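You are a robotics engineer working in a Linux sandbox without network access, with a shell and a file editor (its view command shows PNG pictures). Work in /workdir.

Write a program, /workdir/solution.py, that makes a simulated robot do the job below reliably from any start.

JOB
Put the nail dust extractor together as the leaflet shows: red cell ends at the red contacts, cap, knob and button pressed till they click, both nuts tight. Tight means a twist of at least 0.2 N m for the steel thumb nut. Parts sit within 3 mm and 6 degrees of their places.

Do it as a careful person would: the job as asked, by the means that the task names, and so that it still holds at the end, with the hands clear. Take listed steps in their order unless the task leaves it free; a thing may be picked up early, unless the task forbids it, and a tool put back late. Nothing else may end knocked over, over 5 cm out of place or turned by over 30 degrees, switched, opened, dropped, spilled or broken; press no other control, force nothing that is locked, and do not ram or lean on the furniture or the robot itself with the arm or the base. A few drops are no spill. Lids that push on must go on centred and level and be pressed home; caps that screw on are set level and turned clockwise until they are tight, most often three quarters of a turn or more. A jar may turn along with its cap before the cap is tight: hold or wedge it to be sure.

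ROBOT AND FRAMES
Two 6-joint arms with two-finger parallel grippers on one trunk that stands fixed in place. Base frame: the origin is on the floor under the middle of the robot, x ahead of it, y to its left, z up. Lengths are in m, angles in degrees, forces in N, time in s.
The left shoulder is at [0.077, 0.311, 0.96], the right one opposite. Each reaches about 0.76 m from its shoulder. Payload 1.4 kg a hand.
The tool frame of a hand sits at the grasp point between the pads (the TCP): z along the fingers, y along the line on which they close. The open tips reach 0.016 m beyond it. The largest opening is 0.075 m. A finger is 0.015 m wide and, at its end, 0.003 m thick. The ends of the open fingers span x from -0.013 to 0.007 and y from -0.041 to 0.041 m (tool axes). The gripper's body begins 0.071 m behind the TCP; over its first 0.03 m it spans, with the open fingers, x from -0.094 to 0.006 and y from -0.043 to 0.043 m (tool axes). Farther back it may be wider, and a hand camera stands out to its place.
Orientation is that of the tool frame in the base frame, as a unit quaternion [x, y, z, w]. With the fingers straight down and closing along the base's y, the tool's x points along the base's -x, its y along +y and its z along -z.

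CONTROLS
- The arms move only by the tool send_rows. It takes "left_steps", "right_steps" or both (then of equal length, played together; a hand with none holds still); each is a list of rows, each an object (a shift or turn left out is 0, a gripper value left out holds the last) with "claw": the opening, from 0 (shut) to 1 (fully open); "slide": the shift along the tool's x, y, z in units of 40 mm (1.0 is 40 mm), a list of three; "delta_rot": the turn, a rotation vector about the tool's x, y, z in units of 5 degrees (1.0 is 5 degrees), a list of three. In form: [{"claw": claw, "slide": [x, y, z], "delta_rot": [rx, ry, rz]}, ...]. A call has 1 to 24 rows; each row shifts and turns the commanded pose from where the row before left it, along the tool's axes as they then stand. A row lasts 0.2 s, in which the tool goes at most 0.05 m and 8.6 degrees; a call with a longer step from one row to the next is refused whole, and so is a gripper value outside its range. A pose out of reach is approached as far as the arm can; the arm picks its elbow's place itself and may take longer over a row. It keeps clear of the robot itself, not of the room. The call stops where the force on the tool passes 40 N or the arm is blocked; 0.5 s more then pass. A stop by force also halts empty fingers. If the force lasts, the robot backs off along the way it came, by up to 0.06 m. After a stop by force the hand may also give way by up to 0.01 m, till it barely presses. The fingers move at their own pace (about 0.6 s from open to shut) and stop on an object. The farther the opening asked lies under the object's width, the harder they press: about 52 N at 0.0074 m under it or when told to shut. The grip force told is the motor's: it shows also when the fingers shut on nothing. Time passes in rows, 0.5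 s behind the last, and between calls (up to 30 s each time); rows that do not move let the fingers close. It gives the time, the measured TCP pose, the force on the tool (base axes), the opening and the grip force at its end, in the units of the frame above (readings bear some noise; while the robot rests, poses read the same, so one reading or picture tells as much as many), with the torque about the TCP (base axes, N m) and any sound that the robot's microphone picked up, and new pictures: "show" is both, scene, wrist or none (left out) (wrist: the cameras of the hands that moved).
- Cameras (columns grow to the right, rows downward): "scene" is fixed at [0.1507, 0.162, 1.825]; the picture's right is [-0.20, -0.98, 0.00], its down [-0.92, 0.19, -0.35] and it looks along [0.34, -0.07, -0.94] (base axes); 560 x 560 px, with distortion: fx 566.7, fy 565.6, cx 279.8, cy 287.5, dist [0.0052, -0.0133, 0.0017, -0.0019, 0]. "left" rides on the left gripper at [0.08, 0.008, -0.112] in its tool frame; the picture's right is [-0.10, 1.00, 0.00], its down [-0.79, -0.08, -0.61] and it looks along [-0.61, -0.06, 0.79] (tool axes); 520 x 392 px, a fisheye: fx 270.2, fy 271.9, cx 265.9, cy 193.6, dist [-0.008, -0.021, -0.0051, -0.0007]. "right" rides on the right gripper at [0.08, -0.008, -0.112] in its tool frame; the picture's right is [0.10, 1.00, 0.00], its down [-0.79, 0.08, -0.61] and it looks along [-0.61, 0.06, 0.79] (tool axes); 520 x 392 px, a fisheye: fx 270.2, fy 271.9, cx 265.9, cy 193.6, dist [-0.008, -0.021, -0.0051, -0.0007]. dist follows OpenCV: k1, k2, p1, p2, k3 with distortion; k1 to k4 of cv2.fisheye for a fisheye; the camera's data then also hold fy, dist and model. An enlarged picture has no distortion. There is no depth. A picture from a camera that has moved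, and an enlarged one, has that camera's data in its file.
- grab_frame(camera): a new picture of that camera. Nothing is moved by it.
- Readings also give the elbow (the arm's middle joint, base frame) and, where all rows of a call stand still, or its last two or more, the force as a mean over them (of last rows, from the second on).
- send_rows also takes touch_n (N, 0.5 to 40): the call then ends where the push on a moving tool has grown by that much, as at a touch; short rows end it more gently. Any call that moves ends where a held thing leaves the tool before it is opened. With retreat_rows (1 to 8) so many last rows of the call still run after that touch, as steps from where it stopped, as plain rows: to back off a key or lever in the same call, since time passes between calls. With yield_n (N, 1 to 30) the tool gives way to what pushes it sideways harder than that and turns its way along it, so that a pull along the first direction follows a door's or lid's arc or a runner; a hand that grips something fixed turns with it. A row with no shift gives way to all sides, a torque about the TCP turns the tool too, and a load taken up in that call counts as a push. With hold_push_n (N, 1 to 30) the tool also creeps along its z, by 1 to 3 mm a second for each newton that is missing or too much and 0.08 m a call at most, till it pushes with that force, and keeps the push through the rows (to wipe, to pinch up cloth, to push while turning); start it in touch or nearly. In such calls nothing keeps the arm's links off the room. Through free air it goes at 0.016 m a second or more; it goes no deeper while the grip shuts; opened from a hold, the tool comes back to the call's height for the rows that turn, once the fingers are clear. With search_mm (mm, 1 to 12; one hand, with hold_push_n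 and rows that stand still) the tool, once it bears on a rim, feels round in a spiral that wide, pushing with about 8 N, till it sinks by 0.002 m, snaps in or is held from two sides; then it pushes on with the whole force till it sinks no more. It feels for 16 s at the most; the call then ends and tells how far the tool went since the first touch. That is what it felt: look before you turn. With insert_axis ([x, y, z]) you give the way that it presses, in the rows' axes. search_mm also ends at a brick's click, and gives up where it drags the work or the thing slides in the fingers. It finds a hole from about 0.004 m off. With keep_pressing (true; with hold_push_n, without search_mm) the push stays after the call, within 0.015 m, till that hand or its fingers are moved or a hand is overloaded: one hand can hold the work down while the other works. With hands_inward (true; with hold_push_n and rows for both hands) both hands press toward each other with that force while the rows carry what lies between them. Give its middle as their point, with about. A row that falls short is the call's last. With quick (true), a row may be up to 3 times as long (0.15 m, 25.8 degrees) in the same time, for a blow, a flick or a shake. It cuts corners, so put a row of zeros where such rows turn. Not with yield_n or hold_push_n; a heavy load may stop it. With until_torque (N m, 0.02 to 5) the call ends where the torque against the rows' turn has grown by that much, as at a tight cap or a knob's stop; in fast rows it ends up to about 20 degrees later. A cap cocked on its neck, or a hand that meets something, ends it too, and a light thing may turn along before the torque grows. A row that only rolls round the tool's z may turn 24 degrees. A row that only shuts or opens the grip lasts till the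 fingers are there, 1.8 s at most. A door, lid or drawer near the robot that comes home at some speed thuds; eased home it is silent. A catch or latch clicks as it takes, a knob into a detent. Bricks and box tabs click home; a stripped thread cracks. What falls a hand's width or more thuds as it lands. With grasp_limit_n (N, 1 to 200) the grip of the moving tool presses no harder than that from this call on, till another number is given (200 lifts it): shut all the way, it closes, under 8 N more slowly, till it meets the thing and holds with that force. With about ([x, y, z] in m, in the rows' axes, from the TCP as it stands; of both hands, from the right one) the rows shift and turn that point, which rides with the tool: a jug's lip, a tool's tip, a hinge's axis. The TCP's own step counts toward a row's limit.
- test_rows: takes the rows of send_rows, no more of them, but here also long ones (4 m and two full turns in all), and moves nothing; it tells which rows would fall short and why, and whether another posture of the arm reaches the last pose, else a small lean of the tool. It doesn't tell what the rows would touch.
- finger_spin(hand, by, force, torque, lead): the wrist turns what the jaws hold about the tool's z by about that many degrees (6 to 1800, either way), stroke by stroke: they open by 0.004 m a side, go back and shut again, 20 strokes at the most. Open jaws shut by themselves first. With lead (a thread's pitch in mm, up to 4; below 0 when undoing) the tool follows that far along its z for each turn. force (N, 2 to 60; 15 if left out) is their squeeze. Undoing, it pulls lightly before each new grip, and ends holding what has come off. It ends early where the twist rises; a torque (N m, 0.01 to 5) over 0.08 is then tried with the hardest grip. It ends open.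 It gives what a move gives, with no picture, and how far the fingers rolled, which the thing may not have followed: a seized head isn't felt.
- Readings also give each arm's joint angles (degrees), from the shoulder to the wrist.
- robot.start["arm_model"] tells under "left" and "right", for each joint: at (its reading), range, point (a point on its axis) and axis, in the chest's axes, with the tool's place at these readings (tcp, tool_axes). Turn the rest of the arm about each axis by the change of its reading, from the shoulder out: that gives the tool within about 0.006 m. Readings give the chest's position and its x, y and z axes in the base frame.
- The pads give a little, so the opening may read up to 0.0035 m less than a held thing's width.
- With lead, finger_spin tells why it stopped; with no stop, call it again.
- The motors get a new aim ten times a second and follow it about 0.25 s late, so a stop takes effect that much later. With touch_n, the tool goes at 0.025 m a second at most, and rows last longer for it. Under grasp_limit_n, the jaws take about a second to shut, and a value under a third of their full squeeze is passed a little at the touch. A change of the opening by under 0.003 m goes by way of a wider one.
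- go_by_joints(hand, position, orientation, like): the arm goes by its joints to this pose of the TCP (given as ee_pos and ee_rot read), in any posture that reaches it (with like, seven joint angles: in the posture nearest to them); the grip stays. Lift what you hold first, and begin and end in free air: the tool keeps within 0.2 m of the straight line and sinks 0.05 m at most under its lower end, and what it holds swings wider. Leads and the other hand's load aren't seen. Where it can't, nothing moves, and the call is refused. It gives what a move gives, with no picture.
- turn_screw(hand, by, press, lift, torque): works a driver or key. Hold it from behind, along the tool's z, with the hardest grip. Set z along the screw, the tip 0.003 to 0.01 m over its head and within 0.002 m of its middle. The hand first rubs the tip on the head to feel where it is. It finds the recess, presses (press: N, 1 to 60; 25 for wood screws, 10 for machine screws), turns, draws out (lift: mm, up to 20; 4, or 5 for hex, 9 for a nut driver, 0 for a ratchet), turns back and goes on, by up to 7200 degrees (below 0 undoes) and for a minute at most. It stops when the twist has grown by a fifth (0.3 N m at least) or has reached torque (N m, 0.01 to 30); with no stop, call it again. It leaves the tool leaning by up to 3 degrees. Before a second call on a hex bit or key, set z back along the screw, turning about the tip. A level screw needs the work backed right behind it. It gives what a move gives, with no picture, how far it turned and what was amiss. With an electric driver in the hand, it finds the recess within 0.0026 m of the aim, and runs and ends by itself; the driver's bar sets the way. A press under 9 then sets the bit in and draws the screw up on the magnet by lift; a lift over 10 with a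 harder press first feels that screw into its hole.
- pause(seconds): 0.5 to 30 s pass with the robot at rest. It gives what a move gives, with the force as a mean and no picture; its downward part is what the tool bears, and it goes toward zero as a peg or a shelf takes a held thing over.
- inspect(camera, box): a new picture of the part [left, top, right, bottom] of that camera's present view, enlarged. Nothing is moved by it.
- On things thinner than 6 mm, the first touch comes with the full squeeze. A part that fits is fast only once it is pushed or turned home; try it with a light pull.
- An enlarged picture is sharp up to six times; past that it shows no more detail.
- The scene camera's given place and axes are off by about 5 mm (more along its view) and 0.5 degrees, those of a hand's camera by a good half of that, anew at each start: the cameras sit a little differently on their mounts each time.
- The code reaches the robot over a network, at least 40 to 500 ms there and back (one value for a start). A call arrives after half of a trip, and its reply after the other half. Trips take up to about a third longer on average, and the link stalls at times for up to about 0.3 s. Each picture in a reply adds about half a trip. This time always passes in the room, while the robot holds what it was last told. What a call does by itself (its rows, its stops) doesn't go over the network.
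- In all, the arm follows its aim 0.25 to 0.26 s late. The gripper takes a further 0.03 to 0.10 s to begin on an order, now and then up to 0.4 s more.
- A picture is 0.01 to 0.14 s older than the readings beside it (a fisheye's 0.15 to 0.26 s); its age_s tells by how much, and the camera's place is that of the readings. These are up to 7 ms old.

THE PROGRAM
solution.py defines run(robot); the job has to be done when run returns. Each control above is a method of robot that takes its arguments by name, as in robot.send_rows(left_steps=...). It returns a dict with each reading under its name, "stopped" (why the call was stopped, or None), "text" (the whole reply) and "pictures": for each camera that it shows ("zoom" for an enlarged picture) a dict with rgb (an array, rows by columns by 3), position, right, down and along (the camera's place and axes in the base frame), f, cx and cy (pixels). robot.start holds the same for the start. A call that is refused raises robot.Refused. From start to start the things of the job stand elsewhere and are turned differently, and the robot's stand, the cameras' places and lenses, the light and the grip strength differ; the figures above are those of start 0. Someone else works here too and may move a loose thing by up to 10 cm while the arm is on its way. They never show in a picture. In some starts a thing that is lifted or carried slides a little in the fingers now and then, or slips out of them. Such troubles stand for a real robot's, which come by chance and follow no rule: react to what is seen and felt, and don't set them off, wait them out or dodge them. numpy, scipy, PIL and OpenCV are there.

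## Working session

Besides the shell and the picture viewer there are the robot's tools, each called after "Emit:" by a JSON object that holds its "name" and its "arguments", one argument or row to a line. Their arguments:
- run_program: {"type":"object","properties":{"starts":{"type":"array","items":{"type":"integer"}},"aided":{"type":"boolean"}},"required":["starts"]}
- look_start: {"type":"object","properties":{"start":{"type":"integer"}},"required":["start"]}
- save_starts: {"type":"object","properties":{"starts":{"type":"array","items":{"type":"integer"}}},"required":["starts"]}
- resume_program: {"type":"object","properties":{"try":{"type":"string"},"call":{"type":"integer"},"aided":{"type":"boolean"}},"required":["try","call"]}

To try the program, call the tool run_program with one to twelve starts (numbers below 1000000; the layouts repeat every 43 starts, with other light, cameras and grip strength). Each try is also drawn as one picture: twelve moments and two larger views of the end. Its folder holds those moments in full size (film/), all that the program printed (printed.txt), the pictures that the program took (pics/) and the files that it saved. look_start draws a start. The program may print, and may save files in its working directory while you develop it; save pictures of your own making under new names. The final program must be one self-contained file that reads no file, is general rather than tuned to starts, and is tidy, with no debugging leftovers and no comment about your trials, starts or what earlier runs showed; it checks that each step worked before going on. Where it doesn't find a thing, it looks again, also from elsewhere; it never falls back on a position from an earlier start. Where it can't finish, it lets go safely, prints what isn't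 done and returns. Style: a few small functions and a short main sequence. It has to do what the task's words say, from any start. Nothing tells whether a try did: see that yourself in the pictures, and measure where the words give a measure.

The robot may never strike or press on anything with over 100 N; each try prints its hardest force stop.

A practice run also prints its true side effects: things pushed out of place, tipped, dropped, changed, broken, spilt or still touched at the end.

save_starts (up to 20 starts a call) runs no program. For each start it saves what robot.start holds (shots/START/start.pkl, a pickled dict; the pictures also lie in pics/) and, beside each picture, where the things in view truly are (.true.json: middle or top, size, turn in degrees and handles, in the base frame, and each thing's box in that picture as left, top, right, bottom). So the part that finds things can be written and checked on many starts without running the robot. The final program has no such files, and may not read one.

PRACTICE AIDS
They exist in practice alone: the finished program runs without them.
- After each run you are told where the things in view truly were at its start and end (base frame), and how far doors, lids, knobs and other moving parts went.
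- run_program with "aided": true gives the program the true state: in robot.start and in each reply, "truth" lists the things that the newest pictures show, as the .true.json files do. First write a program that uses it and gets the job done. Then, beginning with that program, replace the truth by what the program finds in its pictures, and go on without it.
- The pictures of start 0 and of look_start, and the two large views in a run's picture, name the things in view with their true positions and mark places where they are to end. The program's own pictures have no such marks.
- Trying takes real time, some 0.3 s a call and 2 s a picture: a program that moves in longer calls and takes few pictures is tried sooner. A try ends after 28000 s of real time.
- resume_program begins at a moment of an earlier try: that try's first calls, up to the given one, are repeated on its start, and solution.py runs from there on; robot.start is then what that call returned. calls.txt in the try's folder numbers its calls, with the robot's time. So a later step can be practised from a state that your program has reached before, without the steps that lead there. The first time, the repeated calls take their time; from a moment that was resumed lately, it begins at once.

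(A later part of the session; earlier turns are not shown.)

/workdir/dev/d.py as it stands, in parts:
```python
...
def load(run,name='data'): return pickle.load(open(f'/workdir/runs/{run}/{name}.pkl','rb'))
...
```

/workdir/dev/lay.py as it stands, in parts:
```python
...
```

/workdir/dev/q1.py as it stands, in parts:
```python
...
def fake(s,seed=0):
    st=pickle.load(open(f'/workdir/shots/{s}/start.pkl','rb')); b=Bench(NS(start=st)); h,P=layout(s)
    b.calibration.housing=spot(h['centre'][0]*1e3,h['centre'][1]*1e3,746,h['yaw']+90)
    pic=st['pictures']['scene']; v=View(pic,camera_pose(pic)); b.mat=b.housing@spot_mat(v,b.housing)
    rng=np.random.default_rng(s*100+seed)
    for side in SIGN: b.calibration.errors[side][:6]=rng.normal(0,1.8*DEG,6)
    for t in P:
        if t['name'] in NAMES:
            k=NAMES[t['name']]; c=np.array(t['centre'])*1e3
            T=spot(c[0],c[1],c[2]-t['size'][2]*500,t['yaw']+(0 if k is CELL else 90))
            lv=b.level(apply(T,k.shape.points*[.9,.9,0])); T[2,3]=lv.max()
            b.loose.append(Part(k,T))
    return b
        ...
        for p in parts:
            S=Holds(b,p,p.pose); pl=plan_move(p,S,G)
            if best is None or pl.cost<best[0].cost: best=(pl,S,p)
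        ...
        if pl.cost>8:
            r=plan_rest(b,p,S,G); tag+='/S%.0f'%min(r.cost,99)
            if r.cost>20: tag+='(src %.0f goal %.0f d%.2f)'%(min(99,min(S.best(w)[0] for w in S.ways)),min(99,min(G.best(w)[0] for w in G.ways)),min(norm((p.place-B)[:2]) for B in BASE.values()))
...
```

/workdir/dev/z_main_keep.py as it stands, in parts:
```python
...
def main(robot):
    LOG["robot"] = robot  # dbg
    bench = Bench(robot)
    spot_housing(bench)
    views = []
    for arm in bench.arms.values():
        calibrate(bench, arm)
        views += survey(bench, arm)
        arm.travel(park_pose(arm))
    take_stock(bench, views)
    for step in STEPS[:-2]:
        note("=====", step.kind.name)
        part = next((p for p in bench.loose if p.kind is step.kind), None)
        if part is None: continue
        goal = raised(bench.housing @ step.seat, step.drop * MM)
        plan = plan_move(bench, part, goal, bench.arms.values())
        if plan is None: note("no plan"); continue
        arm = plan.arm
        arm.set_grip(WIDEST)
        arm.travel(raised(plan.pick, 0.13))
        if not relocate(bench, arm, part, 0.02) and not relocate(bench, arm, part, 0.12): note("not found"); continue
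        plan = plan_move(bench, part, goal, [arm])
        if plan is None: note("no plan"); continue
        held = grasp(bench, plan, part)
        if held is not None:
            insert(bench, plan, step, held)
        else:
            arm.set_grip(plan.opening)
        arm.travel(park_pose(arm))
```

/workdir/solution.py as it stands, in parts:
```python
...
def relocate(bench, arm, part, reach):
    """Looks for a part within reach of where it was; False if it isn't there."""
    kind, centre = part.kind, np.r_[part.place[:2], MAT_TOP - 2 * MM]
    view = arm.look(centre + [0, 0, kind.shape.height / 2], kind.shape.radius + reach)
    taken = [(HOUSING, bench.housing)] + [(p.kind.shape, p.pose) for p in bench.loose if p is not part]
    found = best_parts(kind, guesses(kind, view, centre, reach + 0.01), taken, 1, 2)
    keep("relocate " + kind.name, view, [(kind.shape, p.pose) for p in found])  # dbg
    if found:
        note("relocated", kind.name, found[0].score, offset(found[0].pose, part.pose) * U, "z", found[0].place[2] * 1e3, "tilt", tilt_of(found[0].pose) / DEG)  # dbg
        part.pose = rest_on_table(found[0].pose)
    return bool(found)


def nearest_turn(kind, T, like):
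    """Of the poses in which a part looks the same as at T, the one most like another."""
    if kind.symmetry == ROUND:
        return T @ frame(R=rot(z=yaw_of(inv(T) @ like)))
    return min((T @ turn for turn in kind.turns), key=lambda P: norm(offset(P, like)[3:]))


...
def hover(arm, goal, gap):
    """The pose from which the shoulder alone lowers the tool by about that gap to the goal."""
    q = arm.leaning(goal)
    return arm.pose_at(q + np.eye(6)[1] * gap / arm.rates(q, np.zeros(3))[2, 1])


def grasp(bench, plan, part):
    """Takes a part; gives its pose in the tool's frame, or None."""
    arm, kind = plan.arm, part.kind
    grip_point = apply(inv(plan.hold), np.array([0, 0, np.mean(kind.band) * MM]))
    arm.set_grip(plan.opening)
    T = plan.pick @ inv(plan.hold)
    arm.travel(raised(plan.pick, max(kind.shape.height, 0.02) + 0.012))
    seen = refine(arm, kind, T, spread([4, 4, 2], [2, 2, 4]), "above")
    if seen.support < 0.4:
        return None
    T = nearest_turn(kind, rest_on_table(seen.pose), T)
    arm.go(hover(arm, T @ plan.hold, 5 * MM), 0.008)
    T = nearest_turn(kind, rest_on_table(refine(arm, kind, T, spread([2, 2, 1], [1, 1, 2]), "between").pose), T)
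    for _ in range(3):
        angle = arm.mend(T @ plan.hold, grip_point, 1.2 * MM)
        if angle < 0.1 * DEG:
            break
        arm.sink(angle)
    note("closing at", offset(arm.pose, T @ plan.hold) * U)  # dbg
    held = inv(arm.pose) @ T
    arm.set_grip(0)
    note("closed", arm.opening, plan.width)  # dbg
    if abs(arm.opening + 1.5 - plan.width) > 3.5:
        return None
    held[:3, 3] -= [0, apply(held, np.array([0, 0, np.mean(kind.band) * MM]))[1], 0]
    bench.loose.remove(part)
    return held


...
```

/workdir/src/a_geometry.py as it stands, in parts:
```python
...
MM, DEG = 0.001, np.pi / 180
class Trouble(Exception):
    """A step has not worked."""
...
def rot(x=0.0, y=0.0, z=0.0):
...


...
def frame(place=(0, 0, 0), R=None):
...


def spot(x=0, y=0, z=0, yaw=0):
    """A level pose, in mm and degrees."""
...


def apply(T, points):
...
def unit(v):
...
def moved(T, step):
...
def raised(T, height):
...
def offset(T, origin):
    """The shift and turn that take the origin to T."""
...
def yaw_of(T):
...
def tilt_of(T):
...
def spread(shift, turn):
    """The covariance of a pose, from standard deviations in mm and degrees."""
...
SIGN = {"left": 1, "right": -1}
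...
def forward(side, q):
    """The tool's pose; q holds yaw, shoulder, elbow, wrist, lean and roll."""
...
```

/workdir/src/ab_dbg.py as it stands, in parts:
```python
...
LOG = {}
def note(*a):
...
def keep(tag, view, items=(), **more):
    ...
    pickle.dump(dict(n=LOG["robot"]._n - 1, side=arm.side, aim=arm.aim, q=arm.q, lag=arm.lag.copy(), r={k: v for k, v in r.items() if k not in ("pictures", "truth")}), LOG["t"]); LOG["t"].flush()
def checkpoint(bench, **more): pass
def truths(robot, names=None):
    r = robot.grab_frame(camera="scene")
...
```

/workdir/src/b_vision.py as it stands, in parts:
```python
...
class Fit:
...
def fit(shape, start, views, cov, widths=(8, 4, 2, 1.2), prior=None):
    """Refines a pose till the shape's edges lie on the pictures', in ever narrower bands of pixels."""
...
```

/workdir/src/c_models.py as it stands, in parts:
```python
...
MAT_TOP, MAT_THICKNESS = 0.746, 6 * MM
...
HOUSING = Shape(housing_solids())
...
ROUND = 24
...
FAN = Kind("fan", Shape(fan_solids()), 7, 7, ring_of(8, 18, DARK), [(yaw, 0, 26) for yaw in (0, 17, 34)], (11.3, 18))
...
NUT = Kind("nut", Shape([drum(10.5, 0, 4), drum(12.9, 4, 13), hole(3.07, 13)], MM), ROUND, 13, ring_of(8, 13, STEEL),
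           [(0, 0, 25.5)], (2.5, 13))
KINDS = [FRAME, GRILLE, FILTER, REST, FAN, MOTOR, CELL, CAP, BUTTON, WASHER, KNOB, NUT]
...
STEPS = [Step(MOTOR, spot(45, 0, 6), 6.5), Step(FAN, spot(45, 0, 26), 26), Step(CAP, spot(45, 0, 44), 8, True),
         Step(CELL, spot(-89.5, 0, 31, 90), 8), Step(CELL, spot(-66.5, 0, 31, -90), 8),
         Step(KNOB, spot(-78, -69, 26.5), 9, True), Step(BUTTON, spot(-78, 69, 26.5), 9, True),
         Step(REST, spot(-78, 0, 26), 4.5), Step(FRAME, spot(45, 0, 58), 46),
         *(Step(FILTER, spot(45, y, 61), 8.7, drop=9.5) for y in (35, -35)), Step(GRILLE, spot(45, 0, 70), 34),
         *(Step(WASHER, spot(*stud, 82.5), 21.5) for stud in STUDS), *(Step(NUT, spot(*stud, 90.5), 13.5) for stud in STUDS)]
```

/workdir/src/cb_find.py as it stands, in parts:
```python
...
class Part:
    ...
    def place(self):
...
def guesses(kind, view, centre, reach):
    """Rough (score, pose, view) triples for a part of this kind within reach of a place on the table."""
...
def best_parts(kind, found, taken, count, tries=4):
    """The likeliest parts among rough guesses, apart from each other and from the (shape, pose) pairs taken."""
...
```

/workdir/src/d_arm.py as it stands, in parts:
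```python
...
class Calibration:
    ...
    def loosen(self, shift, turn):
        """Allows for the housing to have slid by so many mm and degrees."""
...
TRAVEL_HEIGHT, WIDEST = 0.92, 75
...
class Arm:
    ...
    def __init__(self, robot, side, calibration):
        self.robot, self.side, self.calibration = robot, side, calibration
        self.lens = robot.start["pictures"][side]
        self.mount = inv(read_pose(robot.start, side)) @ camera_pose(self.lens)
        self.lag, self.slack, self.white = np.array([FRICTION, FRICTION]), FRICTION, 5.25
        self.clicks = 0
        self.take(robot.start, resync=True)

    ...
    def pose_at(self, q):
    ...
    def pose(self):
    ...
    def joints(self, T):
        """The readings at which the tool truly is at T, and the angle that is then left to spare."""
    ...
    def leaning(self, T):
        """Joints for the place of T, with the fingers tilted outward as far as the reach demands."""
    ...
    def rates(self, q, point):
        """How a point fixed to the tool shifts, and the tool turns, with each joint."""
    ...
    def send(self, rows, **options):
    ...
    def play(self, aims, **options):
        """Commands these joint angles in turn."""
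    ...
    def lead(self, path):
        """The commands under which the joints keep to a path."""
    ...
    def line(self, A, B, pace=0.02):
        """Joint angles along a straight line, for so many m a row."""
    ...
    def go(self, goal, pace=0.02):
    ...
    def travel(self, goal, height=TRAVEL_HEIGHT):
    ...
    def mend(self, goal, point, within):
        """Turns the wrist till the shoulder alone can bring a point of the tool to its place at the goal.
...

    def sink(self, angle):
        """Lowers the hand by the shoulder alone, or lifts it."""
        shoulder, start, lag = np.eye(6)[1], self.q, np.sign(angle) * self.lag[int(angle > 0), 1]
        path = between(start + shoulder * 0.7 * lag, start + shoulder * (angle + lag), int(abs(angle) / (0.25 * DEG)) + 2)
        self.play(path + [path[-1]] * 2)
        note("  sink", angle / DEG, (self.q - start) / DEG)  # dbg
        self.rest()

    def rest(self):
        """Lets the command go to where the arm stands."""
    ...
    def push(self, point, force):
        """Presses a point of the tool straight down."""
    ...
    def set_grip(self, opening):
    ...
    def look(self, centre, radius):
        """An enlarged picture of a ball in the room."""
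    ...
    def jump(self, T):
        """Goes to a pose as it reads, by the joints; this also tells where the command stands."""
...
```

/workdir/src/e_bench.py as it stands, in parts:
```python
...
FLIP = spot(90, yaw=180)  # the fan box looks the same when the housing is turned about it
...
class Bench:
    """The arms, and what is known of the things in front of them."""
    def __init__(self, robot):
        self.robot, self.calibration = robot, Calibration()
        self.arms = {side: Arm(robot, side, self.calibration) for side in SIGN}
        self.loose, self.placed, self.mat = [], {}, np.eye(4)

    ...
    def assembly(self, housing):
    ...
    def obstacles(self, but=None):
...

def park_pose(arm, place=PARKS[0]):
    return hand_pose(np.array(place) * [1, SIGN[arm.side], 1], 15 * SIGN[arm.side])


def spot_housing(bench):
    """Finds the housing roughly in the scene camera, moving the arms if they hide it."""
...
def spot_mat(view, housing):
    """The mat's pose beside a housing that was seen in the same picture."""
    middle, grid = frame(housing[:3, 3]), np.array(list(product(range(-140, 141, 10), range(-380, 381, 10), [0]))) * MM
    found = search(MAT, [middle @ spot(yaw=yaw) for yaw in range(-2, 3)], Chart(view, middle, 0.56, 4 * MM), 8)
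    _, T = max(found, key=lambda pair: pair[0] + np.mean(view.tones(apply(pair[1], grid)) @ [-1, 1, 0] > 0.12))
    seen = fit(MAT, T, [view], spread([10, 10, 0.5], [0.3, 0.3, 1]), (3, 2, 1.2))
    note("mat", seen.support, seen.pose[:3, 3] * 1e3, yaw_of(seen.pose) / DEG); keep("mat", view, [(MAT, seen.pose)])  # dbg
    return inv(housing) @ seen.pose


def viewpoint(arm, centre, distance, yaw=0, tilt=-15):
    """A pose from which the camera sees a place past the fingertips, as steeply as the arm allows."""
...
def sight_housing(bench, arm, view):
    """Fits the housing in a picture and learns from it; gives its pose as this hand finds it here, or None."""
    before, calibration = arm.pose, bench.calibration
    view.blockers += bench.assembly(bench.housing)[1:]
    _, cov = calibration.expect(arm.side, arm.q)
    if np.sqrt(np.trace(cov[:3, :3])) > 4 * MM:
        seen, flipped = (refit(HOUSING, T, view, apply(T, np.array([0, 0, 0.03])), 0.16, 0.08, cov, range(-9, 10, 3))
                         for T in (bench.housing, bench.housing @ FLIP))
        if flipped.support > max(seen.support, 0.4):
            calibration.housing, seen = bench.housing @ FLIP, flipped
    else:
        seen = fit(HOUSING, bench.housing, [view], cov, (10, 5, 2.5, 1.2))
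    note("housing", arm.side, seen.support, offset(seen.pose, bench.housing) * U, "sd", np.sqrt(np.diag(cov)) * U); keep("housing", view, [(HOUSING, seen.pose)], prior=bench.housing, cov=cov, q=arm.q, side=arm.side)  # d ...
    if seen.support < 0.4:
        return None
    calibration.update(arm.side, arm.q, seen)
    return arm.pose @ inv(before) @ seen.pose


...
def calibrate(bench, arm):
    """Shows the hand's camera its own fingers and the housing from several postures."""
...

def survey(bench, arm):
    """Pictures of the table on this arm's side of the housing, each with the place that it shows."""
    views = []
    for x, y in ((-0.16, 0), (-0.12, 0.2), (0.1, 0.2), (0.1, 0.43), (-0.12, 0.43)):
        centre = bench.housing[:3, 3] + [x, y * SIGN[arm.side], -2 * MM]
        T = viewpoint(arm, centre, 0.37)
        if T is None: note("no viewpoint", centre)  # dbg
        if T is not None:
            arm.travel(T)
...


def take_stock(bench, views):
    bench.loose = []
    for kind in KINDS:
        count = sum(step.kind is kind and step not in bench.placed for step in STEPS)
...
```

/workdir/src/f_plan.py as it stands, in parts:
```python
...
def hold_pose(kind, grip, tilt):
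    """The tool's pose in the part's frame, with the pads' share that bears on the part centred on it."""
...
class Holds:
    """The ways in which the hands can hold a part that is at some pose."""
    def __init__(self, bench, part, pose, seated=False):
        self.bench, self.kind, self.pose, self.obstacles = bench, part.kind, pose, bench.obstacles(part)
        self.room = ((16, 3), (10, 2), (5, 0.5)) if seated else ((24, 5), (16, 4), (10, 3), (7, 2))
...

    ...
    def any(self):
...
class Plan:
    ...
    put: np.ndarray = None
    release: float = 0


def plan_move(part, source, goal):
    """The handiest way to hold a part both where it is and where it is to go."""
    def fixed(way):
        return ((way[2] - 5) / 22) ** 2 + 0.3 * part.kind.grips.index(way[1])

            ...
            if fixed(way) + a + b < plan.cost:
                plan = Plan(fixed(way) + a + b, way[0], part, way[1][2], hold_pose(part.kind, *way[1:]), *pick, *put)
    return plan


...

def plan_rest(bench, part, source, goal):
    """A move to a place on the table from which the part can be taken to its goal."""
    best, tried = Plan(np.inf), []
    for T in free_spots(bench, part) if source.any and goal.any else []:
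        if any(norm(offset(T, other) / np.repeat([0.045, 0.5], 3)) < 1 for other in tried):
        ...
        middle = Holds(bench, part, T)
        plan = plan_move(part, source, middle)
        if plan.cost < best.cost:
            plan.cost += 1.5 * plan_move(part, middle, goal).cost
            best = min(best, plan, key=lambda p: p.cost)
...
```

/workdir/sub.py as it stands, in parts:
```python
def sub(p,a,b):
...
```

```bash
cd /workdir && cat > src/g_move.py <<'E'
# ---------------------------------------------------------------- taking parts and putting them down

def levelled(T):
    """A part that seems to lie about level does."""
    return T if tilt_of(T) > 4 * DEG else frame(T[:3, 3], rot(z=yaw_of(T)))


def nearest_turn(kind, T, like):
    """Of the poses in which a part looks the same as at T, the one most like another."""
    if kind.symmetry == ROUND:
        return T @ frame(R=rot(z=yaw_of(inv(T) @ like)))
    return min(T @ kind.turns, key=lambda P: norm(offset(P, like)[3:]))


def refine(arm, kind, starts, cov, blockers, tag):
    """Fits a part in a close picture, from each of some poses until the fit is good."""
    view, best = arm.look(apply(starts[0], np.array([0, 0, kind.shape.height / 2])), kind.shape.radius + 0.012), None
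    view.blockers += blockers
    pixels = view.f / norm(starts[0][:3, 3] - view.eye) * MM
    for T in starts:
        seen = fit(kind.shape, T, [view], cov, (2.5 * pixels, 1.2 * pixels, max(0.5 * pixels, 1.6), 1.5))
        best = seen if best is None or seen.support > best.support else best
        if best.support > 0.55:
            break
    note(tag, kind.name, best.support, offset(best.pose, starts[0]) * U, "sd", np.sqrt(np.diag(best.cov)) * U); keep(tag + " " + kind.name, view, [(kind.shape, best.pose)], prior=starts[0], cov=cov, tool=arm.pose)  # dbg
    return Fit(nearest_turn(kind, best.pose, starts[0]), best.support, best.cov)


def relocate(bench, arm, part, reach):
    """Looks for a part within reach of where it was; False if it isn't there."""
    kind, centre = part.kind, np.r_[part.place[:2], max(part.place[2], MAT_TOP) - 2 * MM]
    view = arm.look(centre + [0, 0, kind.shape.height / 2], kind.shape.radius + reach)
    view.blockers += bench.assembly(bench.housing)
    taken = [(p.kind.shape, p.pose) for p in bench.loose if p is not part]
    found = best_parts(kind, guesses(kind, view, centre, reach + 0.01), taken, 1, 3)
    keep("relocate " + kind.name, view, [(kind.shape, p.pose) for p in found])  # dbg
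    if found:
        note("relocated", kind.name, found[0].score, offset(nearest_turn(kind, found[0].pose, part.pose), part.pose) * U, "z", found[0].place[2] * 1e3, "tilt", tilt_of(found[0].pose) / DEG)  # dbg
        part.pose = nearest_turn(kind, levelled(found[0].pose), part.pose)
    return bool(found)


def look_round(bench, arm, part):
    """Looks for a part that is not where it was from farther off, and forgets it if it isn't seen."""
    T = viewpoint(arm, part.place, 0.33)
    if T is not None:
        arm.set_grip(0)
        arm.travel(T)
    if not relocate(bench, arm, part, 0.13):
        bench.loose.remove(part)


def close_in(bench, plan):
    """Brings the open hand over the part; False if that doesn't lie as the plan had it."""
    arm, part, kind = plan.arm, plan.part, plan.part.kind
    planned = part.pose = plan.pick @ inv(plan.hold)
    arm.set_grip(WIDEST)
    for height in 0.11, max(kind.shape.height, 0.02) + 0.012:
        arm.travel(raised(part.pose @ plan.hold, height), bench.headroom(arm, plan.pick))
        if not relocate(bench, arm, part, 0.012 + height / 8):
            look_round(bench, arm, part)
            return False
        change = offset(part.pose, planned)
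        if norm(change[:3]) > 12 * MM or norm(change[3:]) > 8 * DEG:
            return False
    return True


def hover(arm, goal, gap):
    """The pose from which the shoulder alone lowers the tool by about that gap to the goal."""
    q = arm.leaning(goal)
    return arm.pose_at(q - np.eye(6)[1] * arm.swing(gap, q))


def grasp(bench, plan):
    arm, part, kind = plan.arm, plan.part, plan.part.kind
    middle = np.array([0, 0, np.mean(kind.band) * MM])
    arm.set_grip(plan.opening)
    arm.go(hover(arm, part.pose @ plan.hold, 5 * MM), 0.008)
    seen = refine(arm, kind, [part.pose], spread([2, 2, 1.5], [2, 2, 2]), bench.assembly(bench.housing), "between")
    if seen.support < 0.35:
        raise Trouble(f"the {kind.name} is not between the fingers")
    part.pose = levelled(seen.pose)
    for _ in range(3):
        angle = arm.mend(part.pose @ plan.hold, apply(inv(plan.hold), middle), 1.1 * MM)
        if angle < 0.1 * DEG:
            break
        arm.sink(angle)
    note("closing at", offset(arm.pose, part.pose @ plan.hold) * U)  # dbg
    held = inv(arm.pose) @ part.pose
    arm.set_grip(0)
    note("closed", arm.opening, plan.width)  # dbg
    if abs(arm.opening + 1.2 - plan.width) > 3:
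        raise Trouble(f"the fingers have missed the {kind.name}")
    held[1, 3] -= apply(held, middle)[1]
    arm.held = held
    bench.loose.remove(part)


def study_hold(bench, arm, kind):
    """Finds how the part sits in the fingers, where it may have slid or swung."""
    T, axis = arm.pose @ arm.held, arm.pose[:3, 1]
    starts = [moved(T, np.r_[0, 0, -slide * MM, axis * swing * DEG]) for slide, swing in product((0, 5), (0, 10, -10))]
    seen = refine(arm, kind, starts, spread(2, 3), [], "held")
    if seen.support < 0.35:
        raise Trouble(f"the {kind.name} is not seen in the fingers")
    arm.held = inv(arm.pose) @ seen.pose


def let_go(arm, opening):
    """Opens the fingers and lifts them clear."""
    arm.set_grip(opening)
    arm.held = None
    arm.go(raised(arm.pose, 0.05), 0.008)
    arm.jump(forward(arm.side, arm.q))


def put_down(bench, plan, place, opening):
    """Sets the part in the hand on the table."""
    arm, part = plan.arm, plan.part
    arm.travel(raised(place, 0.02) @ inv(arm.held), bench.headroom(arm, place))
    study_hold(bench, arm, part.kind)
    arm.go(hover(arm, place @ inv(arm.held), 5 * MM), 0.008)
    for _ in range(3):
        height = arm.pose[2, 3]
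        arm.sink(arm.swing(max((arm.pose @ arm.held)[2, 3] - place[2, 3], 0) + 3 * MM))
        if height - arm.pose[2, 3] < 1.5 * MM:
            break
    part.pose = levelled(arm.pose @ arm.held)
    note("put down", offset(part.pose, place) * U)  # dbg
    bench.loose.append(part)
    let_go(arm, opening)
E
cat > src/h_fit.py <<'E'
# ---------------------------------------------------------------- fitting parts

PECKS = [(0, 0), (0, 0), (1.3, 0), (-1.3, 0), (0, 1.3), (0, -1.3), (2.6, 0), (-2.6, 0)]  # mm along and across the sight


def wide_view(bench, arm, kind):
    view = arm.look(apply(bench.housing, np.array([0, 0, 0.04])), 0.13)
    if arm.held is not None:
        view.blockers.append((kind.shape, arm.pose @ arm.held))
    return view


def study_housing(bench, arm, kind):
    """The housing's pose as this hand finds it here, even if it has been moved."""
    view = wide_view(bench, arm, kind)
    housing = sight_housing(bench, arm, view)
    if housing is None:
        bench.calibration.loosen(40, 8)
        housing = sight_housing(bench, arm, view)
    if housing is None:
        raise Trouble("the housing is not seen")
    return housing


def study_seat(bench, arm, step, housing):
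    """Refines the housing's pose in a picture of all of it and a close one of the seat."""
    wide = wide_view(bench, arm, step.kind)
    wide.blockers += bench.assembly(housing)[1:]
    close = arm.look(raised(housing @ step.seat, step.entry * MM / 2)[:3, 3], step.kind.shape.radius + 0.03)
    close.blockers = wide.blockers
    seen = fit(HOUSING, housing, [wide, close], spread(2, 0.6), (7, 3.5, 2, 1.3))
    note("seat", seen.support, offset(seen.pose @ step.seat, housing @ step.seat) * U); keep("seat wide", wide, [(HOUSING, seen.pose)]); keep("seat", close, [(HOUSING, seen.pose), (step.kind.shape, arm.pose @ arm.held)])  # dbg
    return seen.pose


def line_up(bench, arm, step, housing, peck):
    """Brings the part to just over its seat; gives the housing's pose and the shoulder's turn down to the entry."""
    def goal():
        seat = nearest_turn(step.kind, housing @ step.seat, arm.pose @ arm.held)
        sight = unit((seat - arm.pose @ arm.mount)[:3, 3] * [1, 1, 0])
        return frame((peck[0] * sight + peck[1] * np.cross([0, 0, 1], sight) + [0, 0, step.entry]) * MM) @ seat @ inv(arm.held)

    arm.go(hover(arm, goal(), 6 * MM), 0.008)
    for _ in range(3):
        housing, before = study_seat(bench, arm, step, housing), arm.q
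        angle = arm.mend(goal(), arm.held[:3, 3], 0.5 * MM)
        if arm.q is before:
            break
    return housing, angle


def lower(arm, step, seat, angle):
    """Lowers the part by that turn of the shoulder and on into its seat; False if it doesn't go in."""
    def height():
        note("   at", offset(arm.pose @ arm.held, seat) * U)  # dbg
        return offset(arm.pose @ arm.held, seat)[2] / MM

    point = arm.held[:3, 3]
    arm.sink(angle + arm.swing(3.5 * MM))
    if height() > step.entry - 2.5:
        arm.push(point, 6)
    if height() > step.entry - 2.5:
        return False
    arm.play(arm.lead(arm.line(arm.pose, seat @ inv(arm.held), 0.004)))
    arm.rest()
    clicks = arm.clicks
    for force in (10, 18, 28) if step.clicks else (6, 11):
        arm.push(point, force)
        if arm.clicks > 0 if step.clicks else height() < 2.5:
            height()  # dbg
            return True
    return False


def insert(bench, plan, step):
    """Takes the part in the hand to its seat, trying round about it till it goes in."""
    arm, kind, seat = plan.arm, step.kind, plan.put @ inv(plan.hold)
    arm.travel(raised(seat, (step.entry - step.drop + 25) * MM) @ inv(arm.held), bench.headroom(arm, seat))
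    arm.clicks = 0
    housing = study_housing(bench, arm, kind)
    for peck in PECKS:
        study_hold(bench, arm, kind)
        housing, angle = line_up(bench, arm, step, housing, peck)
        seat = nearest_turn(kind, housing @ step.seat, arm.pose @ arm.held)
        if step.drop:
            return arm.sink(angle - arm.swing((step.drop - step.entry) * MM))
        if kind is NUT:
            checkpoint(bench, step, plan=plan, seat=seat, angle=angle); raise SystemExit  # dbg
        if lower(arm, step, seat, angle):
            return
        keep("missed", arm.look(apply(arm.pose, arm.held[:3, 3]), kind.shape.radius + 0.02), [(kind.shape, arm.pose @ arm.held), (HOUSING, housing)])  # dbg
        arm.go(raised(arm.pose, (seat - arm.pose @ arm.held)[2, 3] + (step.entry + 18) * MM), 0.006)
    raise Trouble(f"the {kind.name} does not go in")


def check_seat(bench, plan, step, left):
    """Looks at a part that was left at a pose. If it doesn't sit in its seat, it counts as loose again."""
    arm, kind = plan.arm, step.kind
    arm.set_grip(WIDEST)
    others = bench.assembly
    bench.placed[step] = nearest_turn(kind, step.seat, inv(bench.housing) @ left)
    housing = study_housing(bench, arm, kind)
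    seat = housing @ bench.placed[step]
    starts = [seat @ spot(yaw=yaw) for yaw in ((0, 13, 26, 39) if kind is FAN else (0,))] + [raised(seat, 6 * MM)]
    seen = refine(arm, kind, starts, spread([1.5, 1.5, 3], [3, 3, 5]), others(housing)[:-1], "placed")
    miss = offset(seen.pose, seat)
    if kind is FAN:
        bench.placed[step] = step.seat @ frame(R=rot(z=yaw_of(inv(housing @ step.seat) @ seen.pose)))
    if seen.support > 0.45 and (norm(miss[:3]) > 4 * MM or tilt_of(seen.pose) > 6 * DEG):
        del bench.placed[step]
        plan.part.pose = seen.pose
        bench.loose.append(plan.part)
E
cat > src/z_main.py <<'E'
# ---------------------------------------------------------------- the job

def next_move(bench, step):
    """The handiest move that takes a part to the step's seat, or to where it can be taken there from."""
    if not any(part.kind is step.kind for part in bench.loose):
        take_stock(bench)
    parts = [part for part in bench.loose if part.kind is step.kind]
    if not parts:
        raise Trouble(f"no {step.kind.name} is found")
    goal = Holds(bench, parts[0], raised(bench.housing @ step.seat, step.drop * MM), seated=True)
    sources = [Holds(bench, part, part.pose) for part in parts]
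    plan = min((plan_move(source, goal) for source in sources), key=lambda p: p.cost)
    if plan.cost > 8:
        plan = min([plan] + [plan_rest(source, goal) for source in sources], key=lambda p: p.cost)
    if plan.cost == np.inf:
        raise Trouble(f"the {step.kind.name} cannot be taken")
    note("plan", step.kind.name, plan.arm.side, "seats" if plan.seats else "RESTS", "cost", plan.cost, "tilt", 180 - tilt_of(plan.hold) / DEG, plan.width, plan.opening, plan.release, (plan.arm.joints(plan.pick)[0] / DEG).round(), (plan.arm.joints(plan.put)[0] / DEG).round())  # dbg
    return plan


def carry_out(bench, plan, step):
    arm = plan.arm
    bench.make_room(arm)
    if not close_in(bench, plan):
        return
    grasp(bench, plan)
    if not plan.seats:
        return put_down(bench, plan, plan.put @ inv(plan.hold), plan.release)
    insert(bench, plan, step)
    left = arm.pose @ arm.held
    let_go(arm, plan.release)
    check_seat(bench, plan, step, left)


def recover(bench, plan):
    """After a mishap the part goes back to where it lay, if it is still in the hand."""
    arm = plan.arm
    arm.send([{}] * 2)
    if arm.held is not None and abs(arm.opening - plan.width) < 5:
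        put_down(bench, plan, plan.part.pose, plan.opening)
    else:
        let_go(arm, max(plan.opening, arm.opening))


def do_step(bench, step):
    note("=====", step.kind.name); checkpoint(bench, step)  # dbg
    for _ in range(12):
        plan = next_move(bench, step)
        try:
            carry_out(bench, plan, step)
        except Trouble as trouble:
            note("TROUBLE", trouble)  # dbg
            recover(bench, plan)
        if step in bench.placed:
            return
    raise Trouble(f"the {step.kind.name} could not be fitted")


def run(robot):
    LOG["robot"] = robot  # dbg
    try:  # dbg
        bench = resumed(robot)  # dbg
        if bench is None:  # dbg
            bench = Bench(robot)
            set_up(bench)
        for step in STEPS:
            if step not in bench.placed:
                try: do_step(bench, step)  # dbg
                except Trouble as t: note("GIVEN UP", t); bench.placed[step] = step.seat  # dbg
    except SystemExit: pass  # dbg
    except Exception: import traceback; note(traceback.format_exc()[-1500:]); print("EXC")  # dbg
E
python - <<'E'
import sys; sys.path.insert(0,'/workdir')
from sub import sub
s=open('src/f_plan.py').read()
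s=s.replace("self.bench, self.kind, self.pose, self.obstacles = bench, part.kind, pose, bench.obstacles(part)","self.bench, self.part, self.kind, self.pose, self.seated = bench, part, part.kind, pose, seated\n        self.obstacles = bench.obstacles(part)")
s=s.replace("    release: float = 0\n","    release: float = 0\n    seats: bool = False\n")
s=s.replace("def plan_move(part, source, goal):","def plan_move(source, goal):")
s=s.replace("0.3 * part.kind.grips.index(way[1])","0.3 * source.kind.grips.index(way[1])")
s=s.replace("way[0], part, way[1][2], hold_pose(part.kind, *way[1:]), *pick, *put)","way[0], source.part, way[1][2], hold_pose(source.kind, *way[1:]), *pick, *put, goal.seated)")
s=s.replace("def plan_rest(bench, part, source, goal):","def plan_rest(source, goal):")
s=s.replace("    best, tried = Plan(np.inf), []\n","    bench, part, best, tried = source.bench, source.part, Plan(np.inf), []\n")
s=s.replace("plan_move(part, source, middle)","plan_move(source, middle)").replace("plan_move(part, middle, goal)","plan_move(middle, goal)")
open('src/f_plan.py','w').write(s)
sub('d_arm.py','''    def sink(self, angle):''','''    def swing(self, depth, q=None):
        """The turn of the shoulder that lowers the hand by that much."""
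        return -depth / self.rates(self.q if q is None else q, np.zeros(3))[2, 1]

    def sink(self, angle):''')
sub('d_arm.py','        self.clicks = 0\n','        self.clicks, self.held = 0, None  # held: the pose in the tool of the part in the fingers\n')
s=open('src/e_bench.py').read()
s=s.replace('''

def park_pose(''','''
    def headroom(self, arm, goal):
        """The height at which the hand clears all that lies on its way to a goal."""
        return TRAVEL_HEIGHT if norm((goal - arm.pose)[:2, 3]) > 0.03 else 0

    def make_room(self, worker):
        """Parks all but one arm."""
        for arm in self.arms.values():
            if arm is not worker and norm((arm.pose - park_pose(arm))[:3, 3]) > 0.04:
                arm.travel(park_pose(arm))


def park_pose(''',1)
s=s.replace("view.blockers += bench.assembly(bench.housing)[1:]\n    _, cov","view.blockers += bench.assembly(bench.housing)[1:]\n    _, cov")
a=s.index('def survey(')
s=s[:a]+'''def survey(bench, arm, tiles):
    """Pictures of the table on this arm's side of the housing, each with the place that it shows."""
    views = []
    bench.make_room(arm)
    arm.set_grip(0)
    for x, y in tiles:
        centre = np.array([bench.mat[0, 3] + x, bench.housing[1, 3] + y * SIGN[arm.side], MAT_TOP - 2 * MM])
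        T = viewpoint(arm, centre, 0.37)
        if T is None: note("no viewpoint", centre)  # dbg
        if T is not None:
            arm.travel(T)
            views.append((arm.look(centre, 0.17), centre))
            views[-1][0].blockers += bench.assembly(bench.housing)
            keep("survey", views[-1][0], centre=centre, housing=bench.housing)  # dbg
    if not bench.surveys:
        arm.white = np.median([np.log(np.percentile(view.smooth, 90, axis=(0, 1))) for view, _ in views], axis=0)
    for view, _ in views:
        view.white = arm.white
    return views


TILES = [[(-0.14, 0), (-0.12, 0.2), (0.1, 0.2), (0.1, 0.43), (-0.12, 0.43)],
         [(-0.12, 0.1), (0.13, 0.08), (0, 0.16), (0.14, 0.32), (0, 0.35), (0, 0.52), (-0.15, 0.32)]]


def take_stock(bench):
    """Finds the parts that are still loose, from other viewpoints each time."""
    views = [view for arm in bench.arms.values() for view in survey(bench, arm, TILES[bench.surveys % 2])]
    known, bench.loose = bench.loose, []
    bench.surveys += 1
    for kind in KINDS:
        count = sum(step.kind is kind and step not in bench.placed for step in STEPS)
        found = [guess for view, centre in views for guess in guesses(kind, view, centre, 0.19)] if count else []
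        bench.loose += best_parts(kind, found, bench.obstacles(), count, 4 + 4 * count)
    note("stock", [(p.kind.name, (p.place * 1e3).round().tolist(), round(p.score, 2)) for p in bench.loose])  # dbg


def set_up(bench):
    view, housing = spot_housing(bench)
    mat = housing @ spot_mat(view, housing)
    for arm in bench.arms.values():
        bench.make_room(arm)
        calibrate(bench, arm)
    shift = (bench.housing @ FLIP @ spot(45) if (bench.housing @ inv(housing))[0, 0] < 0 else bench.housing @ spot(45)) - housing @ spot(45)
    bench.mat = frame((*(mat + shift)[:2, 3], MAT_TOP), rot(z=yaw_of(mat)))
'''
s=s.replace("    shift = (bench.housing @ FLIP @ spot(45) if (bench.housing @ inv(housing))[0, 0] < 0 else bench.housing @ spot(45)) - housing @ spot(45)\n","    shift = (bench.housing - housing) @ spot(45)\n")
s=s.replace("    mat = housing @ spot_mat(view, housing)\n","    mat = spot_mat(view, housing)\n").replace("    return inv(housing) @ seen.pose\n","    return seen.pose\n")
s=s.replace('"""The mat\'s pose beside a housing that was seen in the same picture."""','"""Finds the green mat under the housing."""')
s=s.replace("    known, bench.loose = bench.loose, []\n","    bench.loose = []\n")
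s=s.replace("self.loose, self.placed, self.mat = [], {}, np.eye(4)","self.loose, self.placed, self.mat, self.surveys = [], {}, np.eye(4), 0")
open('src/e_bench.py','w').write(s)
s=open('src/ab_dbg.py').read()
s=s.replace('def checkpoint(bench, **more): pass\n','''class Pk(pickle.Pickler):
    def persistent_id(self, o):
        if o is LOG["robot"]: return ("robot", 0)
        if isinstance(o, Kind): return ("kind", KINDS.index(o))
        if isinstance(o, Step): return ("step", STEPS.index(o))
        if isinstance(o, type) and o.__name__ in ("Bench", "Arm", "Calibration", "Part", "Plan"): return ("cls", o.__name__)
class Uk(pickle.Unpickler):
    def persistent_load(self, p): return LOG["robot"] if p[0] == "robot" else KINDS[p[1]] if p[0] == "kind" else STEPS[p[1]] if p[0] == "step" else globals()[p[1]]
def checkpoint(bench, step, **more):
    if LOG.get("robot") is None: return
    n = LOG["robot"]._n - 1 + LOG.get("base", 0); os.makedirs("ck", exist_ok=True)
    with open("ck/%d.pkl" % n, "wb") as f: Pk(f).dump(dict(bench=bench, step=step, **more))
    note("checkpoint", n)
def resumed(robot):
    if robot.start["time_s"] < 1: return None
    import glob
    for f in sorted(glob.glob("/workdir/runs/*_start%s/ck/*.pkl" % os.getcwd().split("start")[-1]), reverse=True):
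        d = Uk(open(f, "rb")).load()
        if abs(max(a.reading["time_s"] for a in d["bench"].arms.values()) - robot.start["time_s"]) < 0.6:
            note("resumed", f, robot._n); LOG["more"] = d; return d["bench"]
    raise RuntimeError("no checkpoint at %s" % robot.start["time_s"])
''')
open('src/ab_dbg.py','w').write(s)
E
sed -i 's/b.mat=b.housing@spot_mat(v,b.housing)/b.mat=spot_mat(v,b.housing); b.mat[:3,:3]=rot(z=yaw_of(b.mat)); b.mat[2,3]=MAT_TOP/; s/plan_move(p,S,G)/plan_move(S,G)/; s/plan_rest(b,p,S,G)/plan_rest(S,G)/' dev/q1.py; python build.py; cat build.py; cd dev; python lay.py | cut -c1-75; python - <<'E'
from q1 import *
for s in range(20):
    b=fake(s); print(s,((b.mat-b.housing)[:2,3]*1e3).round(),end='; ')
E
```

```text
1551 lines
import glob,sys,re
final=sys.argv[1:]==['final']
text='\n\n\n'.join(open(f).read().strip('\n') for f in sorted(glob.glob('/workdir/src/*.py')) if not(final and 'dbg' in f))+'\n'
if final: text=re.sub(r'\n{4,}','\n\n\n',''.join(l for l in text.splitlines(True) if not l.rstrip().endswith('# dbg')))
open('/workdir/solution.py','w').write(text); compile(text,'s','exec'); print(text.count('\n'),'lines')
0 [56.  2.] seat L 0.62 R 0.63 studs R 0.67 0.60 filter 0.61 filter 0.60 gr
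1 [47. -2.] seat L 0.56 R 0.54 studs R 0.58 0.50 filter 0.59 filter 0.55 wa
2 [41.  7.] seat L 0.46 R 0.54 studs R 0.60 0.50 filter 0.51 grille 0.44  f
3 [53. -6.] seat L 0.63 R 0.57 studs R 0.60 0.54 filter 0.60  motor 0.57  f
4 [41. -8.] seat L 0.55 R 0.45 studs R 0.49 0.42  frame 0.45 grille 0.42 fi
5 [51.  2.] seat L 0.57 R 0.59 studs R 0.64 0.56 washer 0.64 filter 0.57 gr
6 [46.  7.] seat L 0.50 R 0.58 studs R 0.63 0.54 filter 0.55 grille 0.49  f
7 [47.  3.] seat L 0.53 R 0.56 studs R 0.61 0.52 filter 0.54 grille 0.50  f
8 [46.  7.] seat L 0.50 R 0.58 studs R 0.63 0.54 filter 0.55 grille 0.51 fi
9 [41. -3.] seat L 0.52 R 0.48 studs R 0.53 0.44 filter 0.46 filter 0.45  f
10 [36.  2.] seat L 0.45 R 0.47 studs R 0.53 0.43 filter 0.42 grille 0.38  
11 [37.  7.] seat L 0.42 R 0.51 studs R 0.57 0.46 filter 0.55 filter 0.50 g
12 [56. 12.] seat L 0.58 R 0.69 studs R 0.74 0.65 filter 0.67 grille 0.61 f
13 [41. -3.] seat L 0.52 R 0.48 studs R 0.53 0.44 filter 0.50 filter 0.44  
14 [46.  7.] seat L 0.50 R 0.58 studs R 0.63 0.54 filter 0.55 grille 0.49 f
15 [52. -0.] seat L 0.59 R 0.58 studs R 0.63 0.55 t rest 0.62 filter 0.57  
16 [41. -3.] seat L 0.52 R 0.48 studs R 0.53 0.44 filter 0.43  frame 0.43 a
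17 [52.  3.] seat L 0.58 R 0.61 studs R 0.65 0.57 filter 0.62 grille 0.53  
18 [43. -7.] seat L 0.56 R 0.47 studs R 0.51 0.44 filter 0.49  frame 0.46 g
19 [41.  2.] seat L 0.49 R 0.51 studs R 0.56 0.47 grille 0.46  frame 0.42 f
0 [-5.  7.]; 1 [-14.   8.]; 2 [-0. 10.]; 3 [-12.   1.]; 4 [  5. -15.]; 5 [7. 3.]; 6 [-3. 15.]; 7 [-14.  -0.]; 8 [6. 7.]; 9 [-7. -6.]; 10 [15. 27.]; 11 [81. -9.]; 12 [ 3. 10.]; 13 [-2.  9.]; 14 [-10.   2.]; 15 [-26.  -0.]; 16 [-4.  0.]; 17 [-21.  -9.]; 18 [ 8. 14.]; 19 [-15.   3.]; 
```

Emit:
{"name": "run_program", "arguments": {
  "starts": [13,9,19]
}}

```text
start 13: the program ran to its end; ended at 1977 s after 832 calls; force stops 0; side effects: none; picture: runs/014_start13/film.png
truly, at the start (base frame, m): extractor housing middle [0.413, -0.03, 0.798], turned -90.0 degrees; fan motor middle [0.226, 0.131, 0.763], turned 98.0 degrees; fan wheel middle [0.282, 0.366, 0.754], turned 2.0 degrees; battery cell middle [0.364, -0.252, 0.753], turned -26.0 degrees; battery cell middle [0.241, -0.227, 0.75], turned -148.0 degrees; wrist rest middle [0.302, -0.374, 0.767], turned 5.0 degrees; filter frame middle [0.476, 0.183, 0.756], turned -90.0 degrees; pleated filter middle [0.497, 0.383, 0.752], turned 18.0 degrees; pleated filter middle [0.545, -0.439, 0.752], turned 87.0 degrees; copper grille middle [0.476, -0.243, 0.758], turned -90.0 degrees; rubber washer middle [0.248, 0.027, 0.747], turned 130.0 degrees; rubber washer middle [0.332, 0.092, 0.75], turned -62.0 degrees; yellow fan cap middle [0.379, 0.172, 0.752], turned 84.0 degrees; speed knob middle [0.299, 0.155, 0.754], turned -109.0 degrees; power button middle [0.262, 0.205, 0.753], turned -88.0 degrees; steel thumb nut middle [0.35, -0.165, 0.752], turned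 90.0 degrees
truly, at the end (base frame, m): extractor housing middle [0.413, -0.03, 0.798], turned -90.0 degrees; fan motor middle [0.457, -0.03, 0.775], turned 0.0 degrees; fan wheel middle [0.282, 0.366, 0.754], turned 2.0 degrees; battery cell middle [0.364, -0.252, 0.753], turned -26.0 degrees; battery cell middle [0.323, -0.029, 0.784], turned 91.0 degrees; wrist rest middle [0.302, -0.374, 0.767], turned 5.0 degrees; filter frame middle [0.457, -0.029, 0.814], turned -90.0 degrees; pleated filter middle [0.462, 0.006, 0.82], turned 91.0 degrees; pleated filter middle [0.545, -0.439, 0.752], turned 88.0 degrees; copper grille middle [0.476, -0.243, 0.758], turned -90.0 degrees; rubber washer middle [0.457, 0.044, 0.82], turned 86.0 degrees; rubber washer middle [0.379, 0.119, 0.75], turned -58.0 degrees; yellow fan cap middle [0.379, 0.172, 0.752], turned 84.0 degrees; speed knob middle [0.299, 0.155, 0.754], turned -109.0 degrees; power button middle [0.335, 0.039, 0.779], turned -59.0 degrees; steel thumb nut middle [0.35, -0.165, 0.752], turned 90.0 degrees

start 9: the program ran to its end; ended at 1150 s after 535 calls; force stops 0; side effects: none; picture: runs/014_start9/film.png
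truly, at the start (base frame, m): extractor housing middle [0.413, -0.03, 0.798], turned -90.0 degrees; fan motor middle [0.387, 0.449, 0.763], turned 22.0 degrees; fan wheel middle [0.318, 0.301, 0.755], turned -90.0 degrees; battery cell middle [0.35, -0.245, 0.753], turned -90.0 degrees; battery cell middle [0.301, -0.28, 0.753], turned -158.0 degrees; wrist rest middle [0.306, -0.499, 0.761], turned 7.0 degrees; filter frame middle [0.476, 0.183, 0.756], turned -90.0 degrees; pleated filter middle [0.503, 0.362, 0.754], turned -42.0 degrees; pleated filter middle [0.51, -0.403, 0.754], turned 174.0 degrees; copper grille middle [0.476, -0.243, 0.758], turned -90.0 degrees; rubber washer middle [0.259, -0.206, 0.75], turned -65.0 degrees; rubber washer middle [0.285, 0.134, 0.75], turned -91.0 degrees; yellow fan cap middle [0.368, 0.138, 0.752], turned 90.0 degrees; speed knob middle [0.345, 0.089, 0.754], turned 106.0 degrees; power button middle [0.298, 0.215, 0.753], turned -24.0 degrees; steel thumb nut middle [0.35, -0.165, 0.752], turned 90.0 degrees
truly, at the end (base frame, m): extractor housing middle [0.413, -0.03, 0.798], turned -90.0 degrees; fan motor middle [0.387, 0.449, 0.763], turned 22.0 degrees; fan wheel middle [0.451, -0.024, 0.765], turned -105.0 degrees; battery cell middle [0.35, -0.245, 0.753], turned -90.0 degrees; battery cell middle [0.301, -0.28, 0.753], turned -158.0 degrees; wrist rest middle [0.306, -0.499, 0.761], turned 7.0 degrees; filter frame middle [0.476, 0.183, 0.756], turned -90.0 degrees; pleated filter middle [0.462, 0.009, 0.778], turned -92.0 degrees; pleated filter middle [0.51, -0.403, 0.754], turned 174.0 degrees; copper grille middle [0.476, -0.243, 0.758], turned -90.0 degrees; rubber washer middle [0.259, -0.206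, 0.75], turned -65.0 degrees; rubber washer middle [0.458, 0.044, 0.808], turned -49.0 degrees; yellow fan cap middle [0.368, 0.138, 0.752], turned 90.0 degrees; speed knob middle [0.345, 0.089, 0.754], turned 106.0 degrees; power button middle [0.335, 0.039, 0.779], turned -102.0 degrees; steel thumb nut middle [0.35, -0.165, 0.752], turned 90.0 degrees

start 19: the program ran to its end; ended at 3098 s after 1519 calls; force stops 1, the hardest at 40 N; side effects: dx nut is still touched; picture: runs/014_start19/film.png
truly, at the start (base frame, m): extractor housing middle [0.413, 0.02, 0.798], turned -90.0 degrees; fan motor middle [0.236, 0.12, 0.766], turned -118.0 degrees; fan wheel middle [0.258, 0.294, 0.755], turned -5.0 degrees; battery cell middle [0.33, -0.224, 0.753], turned 139.0 degrees; battery cell middle [0.231, -0.179, 0.747], turned 30.0 degrees; wrist rest middle [0.276, -0.372, 0.765], turned -88.0 degrees; filter frame middle [0.476, 0.233, 0.756], turned -90.0 degrees; pleated filter middle [0.461, 0.42, 0.753], turned -47.0 degrees; pleated filter middle [0.45, -0.423, 0.751], turned -150.0 degrees; copper grille middle [0.505, -0.168, 0.758], turned 89.0 degrees; rubber washer middle [0.226, 0.004, 0.744], turned -133.0 degrees; rubber washer middle [0.361, 0.306, 0.75], turned -133.0 degrees; yellow fan cap middle [0.368, 0.188, 0.752], turned 90.0 degrees; speed knob middle [0.333, 0.14, 0.754], turned -177.0 degrees; power button middle [0.264, 0.214, 0.753], turned 169.0 degrees; steel thumb nut middle [0.35, -0.115, 0.752], turned 90.0 degrees
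truly, at the end (base frame, m): extractor housing middle [0.414, 0.018, 0.798], turned -90.0 degrees; fan motor middle [0.233, 0.12, 0.766], turned -116.0 degrees; fan wheel middle [0.464, 0.013, 0.765], turned -104.0 degrees; battery cell middle [0.33, -0.225, 0.753], turned 139.0 degrees; battery cell middle [0.324, 0.019, 0.784], turned 90.0 degrees; wrist rest middle [0.273, -0.375, 0.765], turned -89.0 degrees; filter frame middle [0.459, 0.019, 0.814], turned -91.0 degrees; pleated filter middle [0.459, -0.016, 0.816], turned -91.0 degrees; pleated filter middle [0.45, -0.426, 0.751], turned -151.0 degrees; copper grille middle [0.505, -0.169, 0.758], turned 89.0 degrees; rubber washer middle [0.459, -0.056, 0.82], turned 172.0 degrees; rubber washer middle [0.459, 0.092, 0.82], turned 173.0 degrees; yellow fan cap middle [0.363, 0.37, 0.752], turned 77.0 degrees; speed knob middle [0.333, 0.139, 0.754], turned -177.0 degrees; power button middle [0.336, 0.088, 0.779], turned 68.0 degrees; steel thumb nut middle [0.459, 0.092, 0.861], turned 127.0 degrees
```

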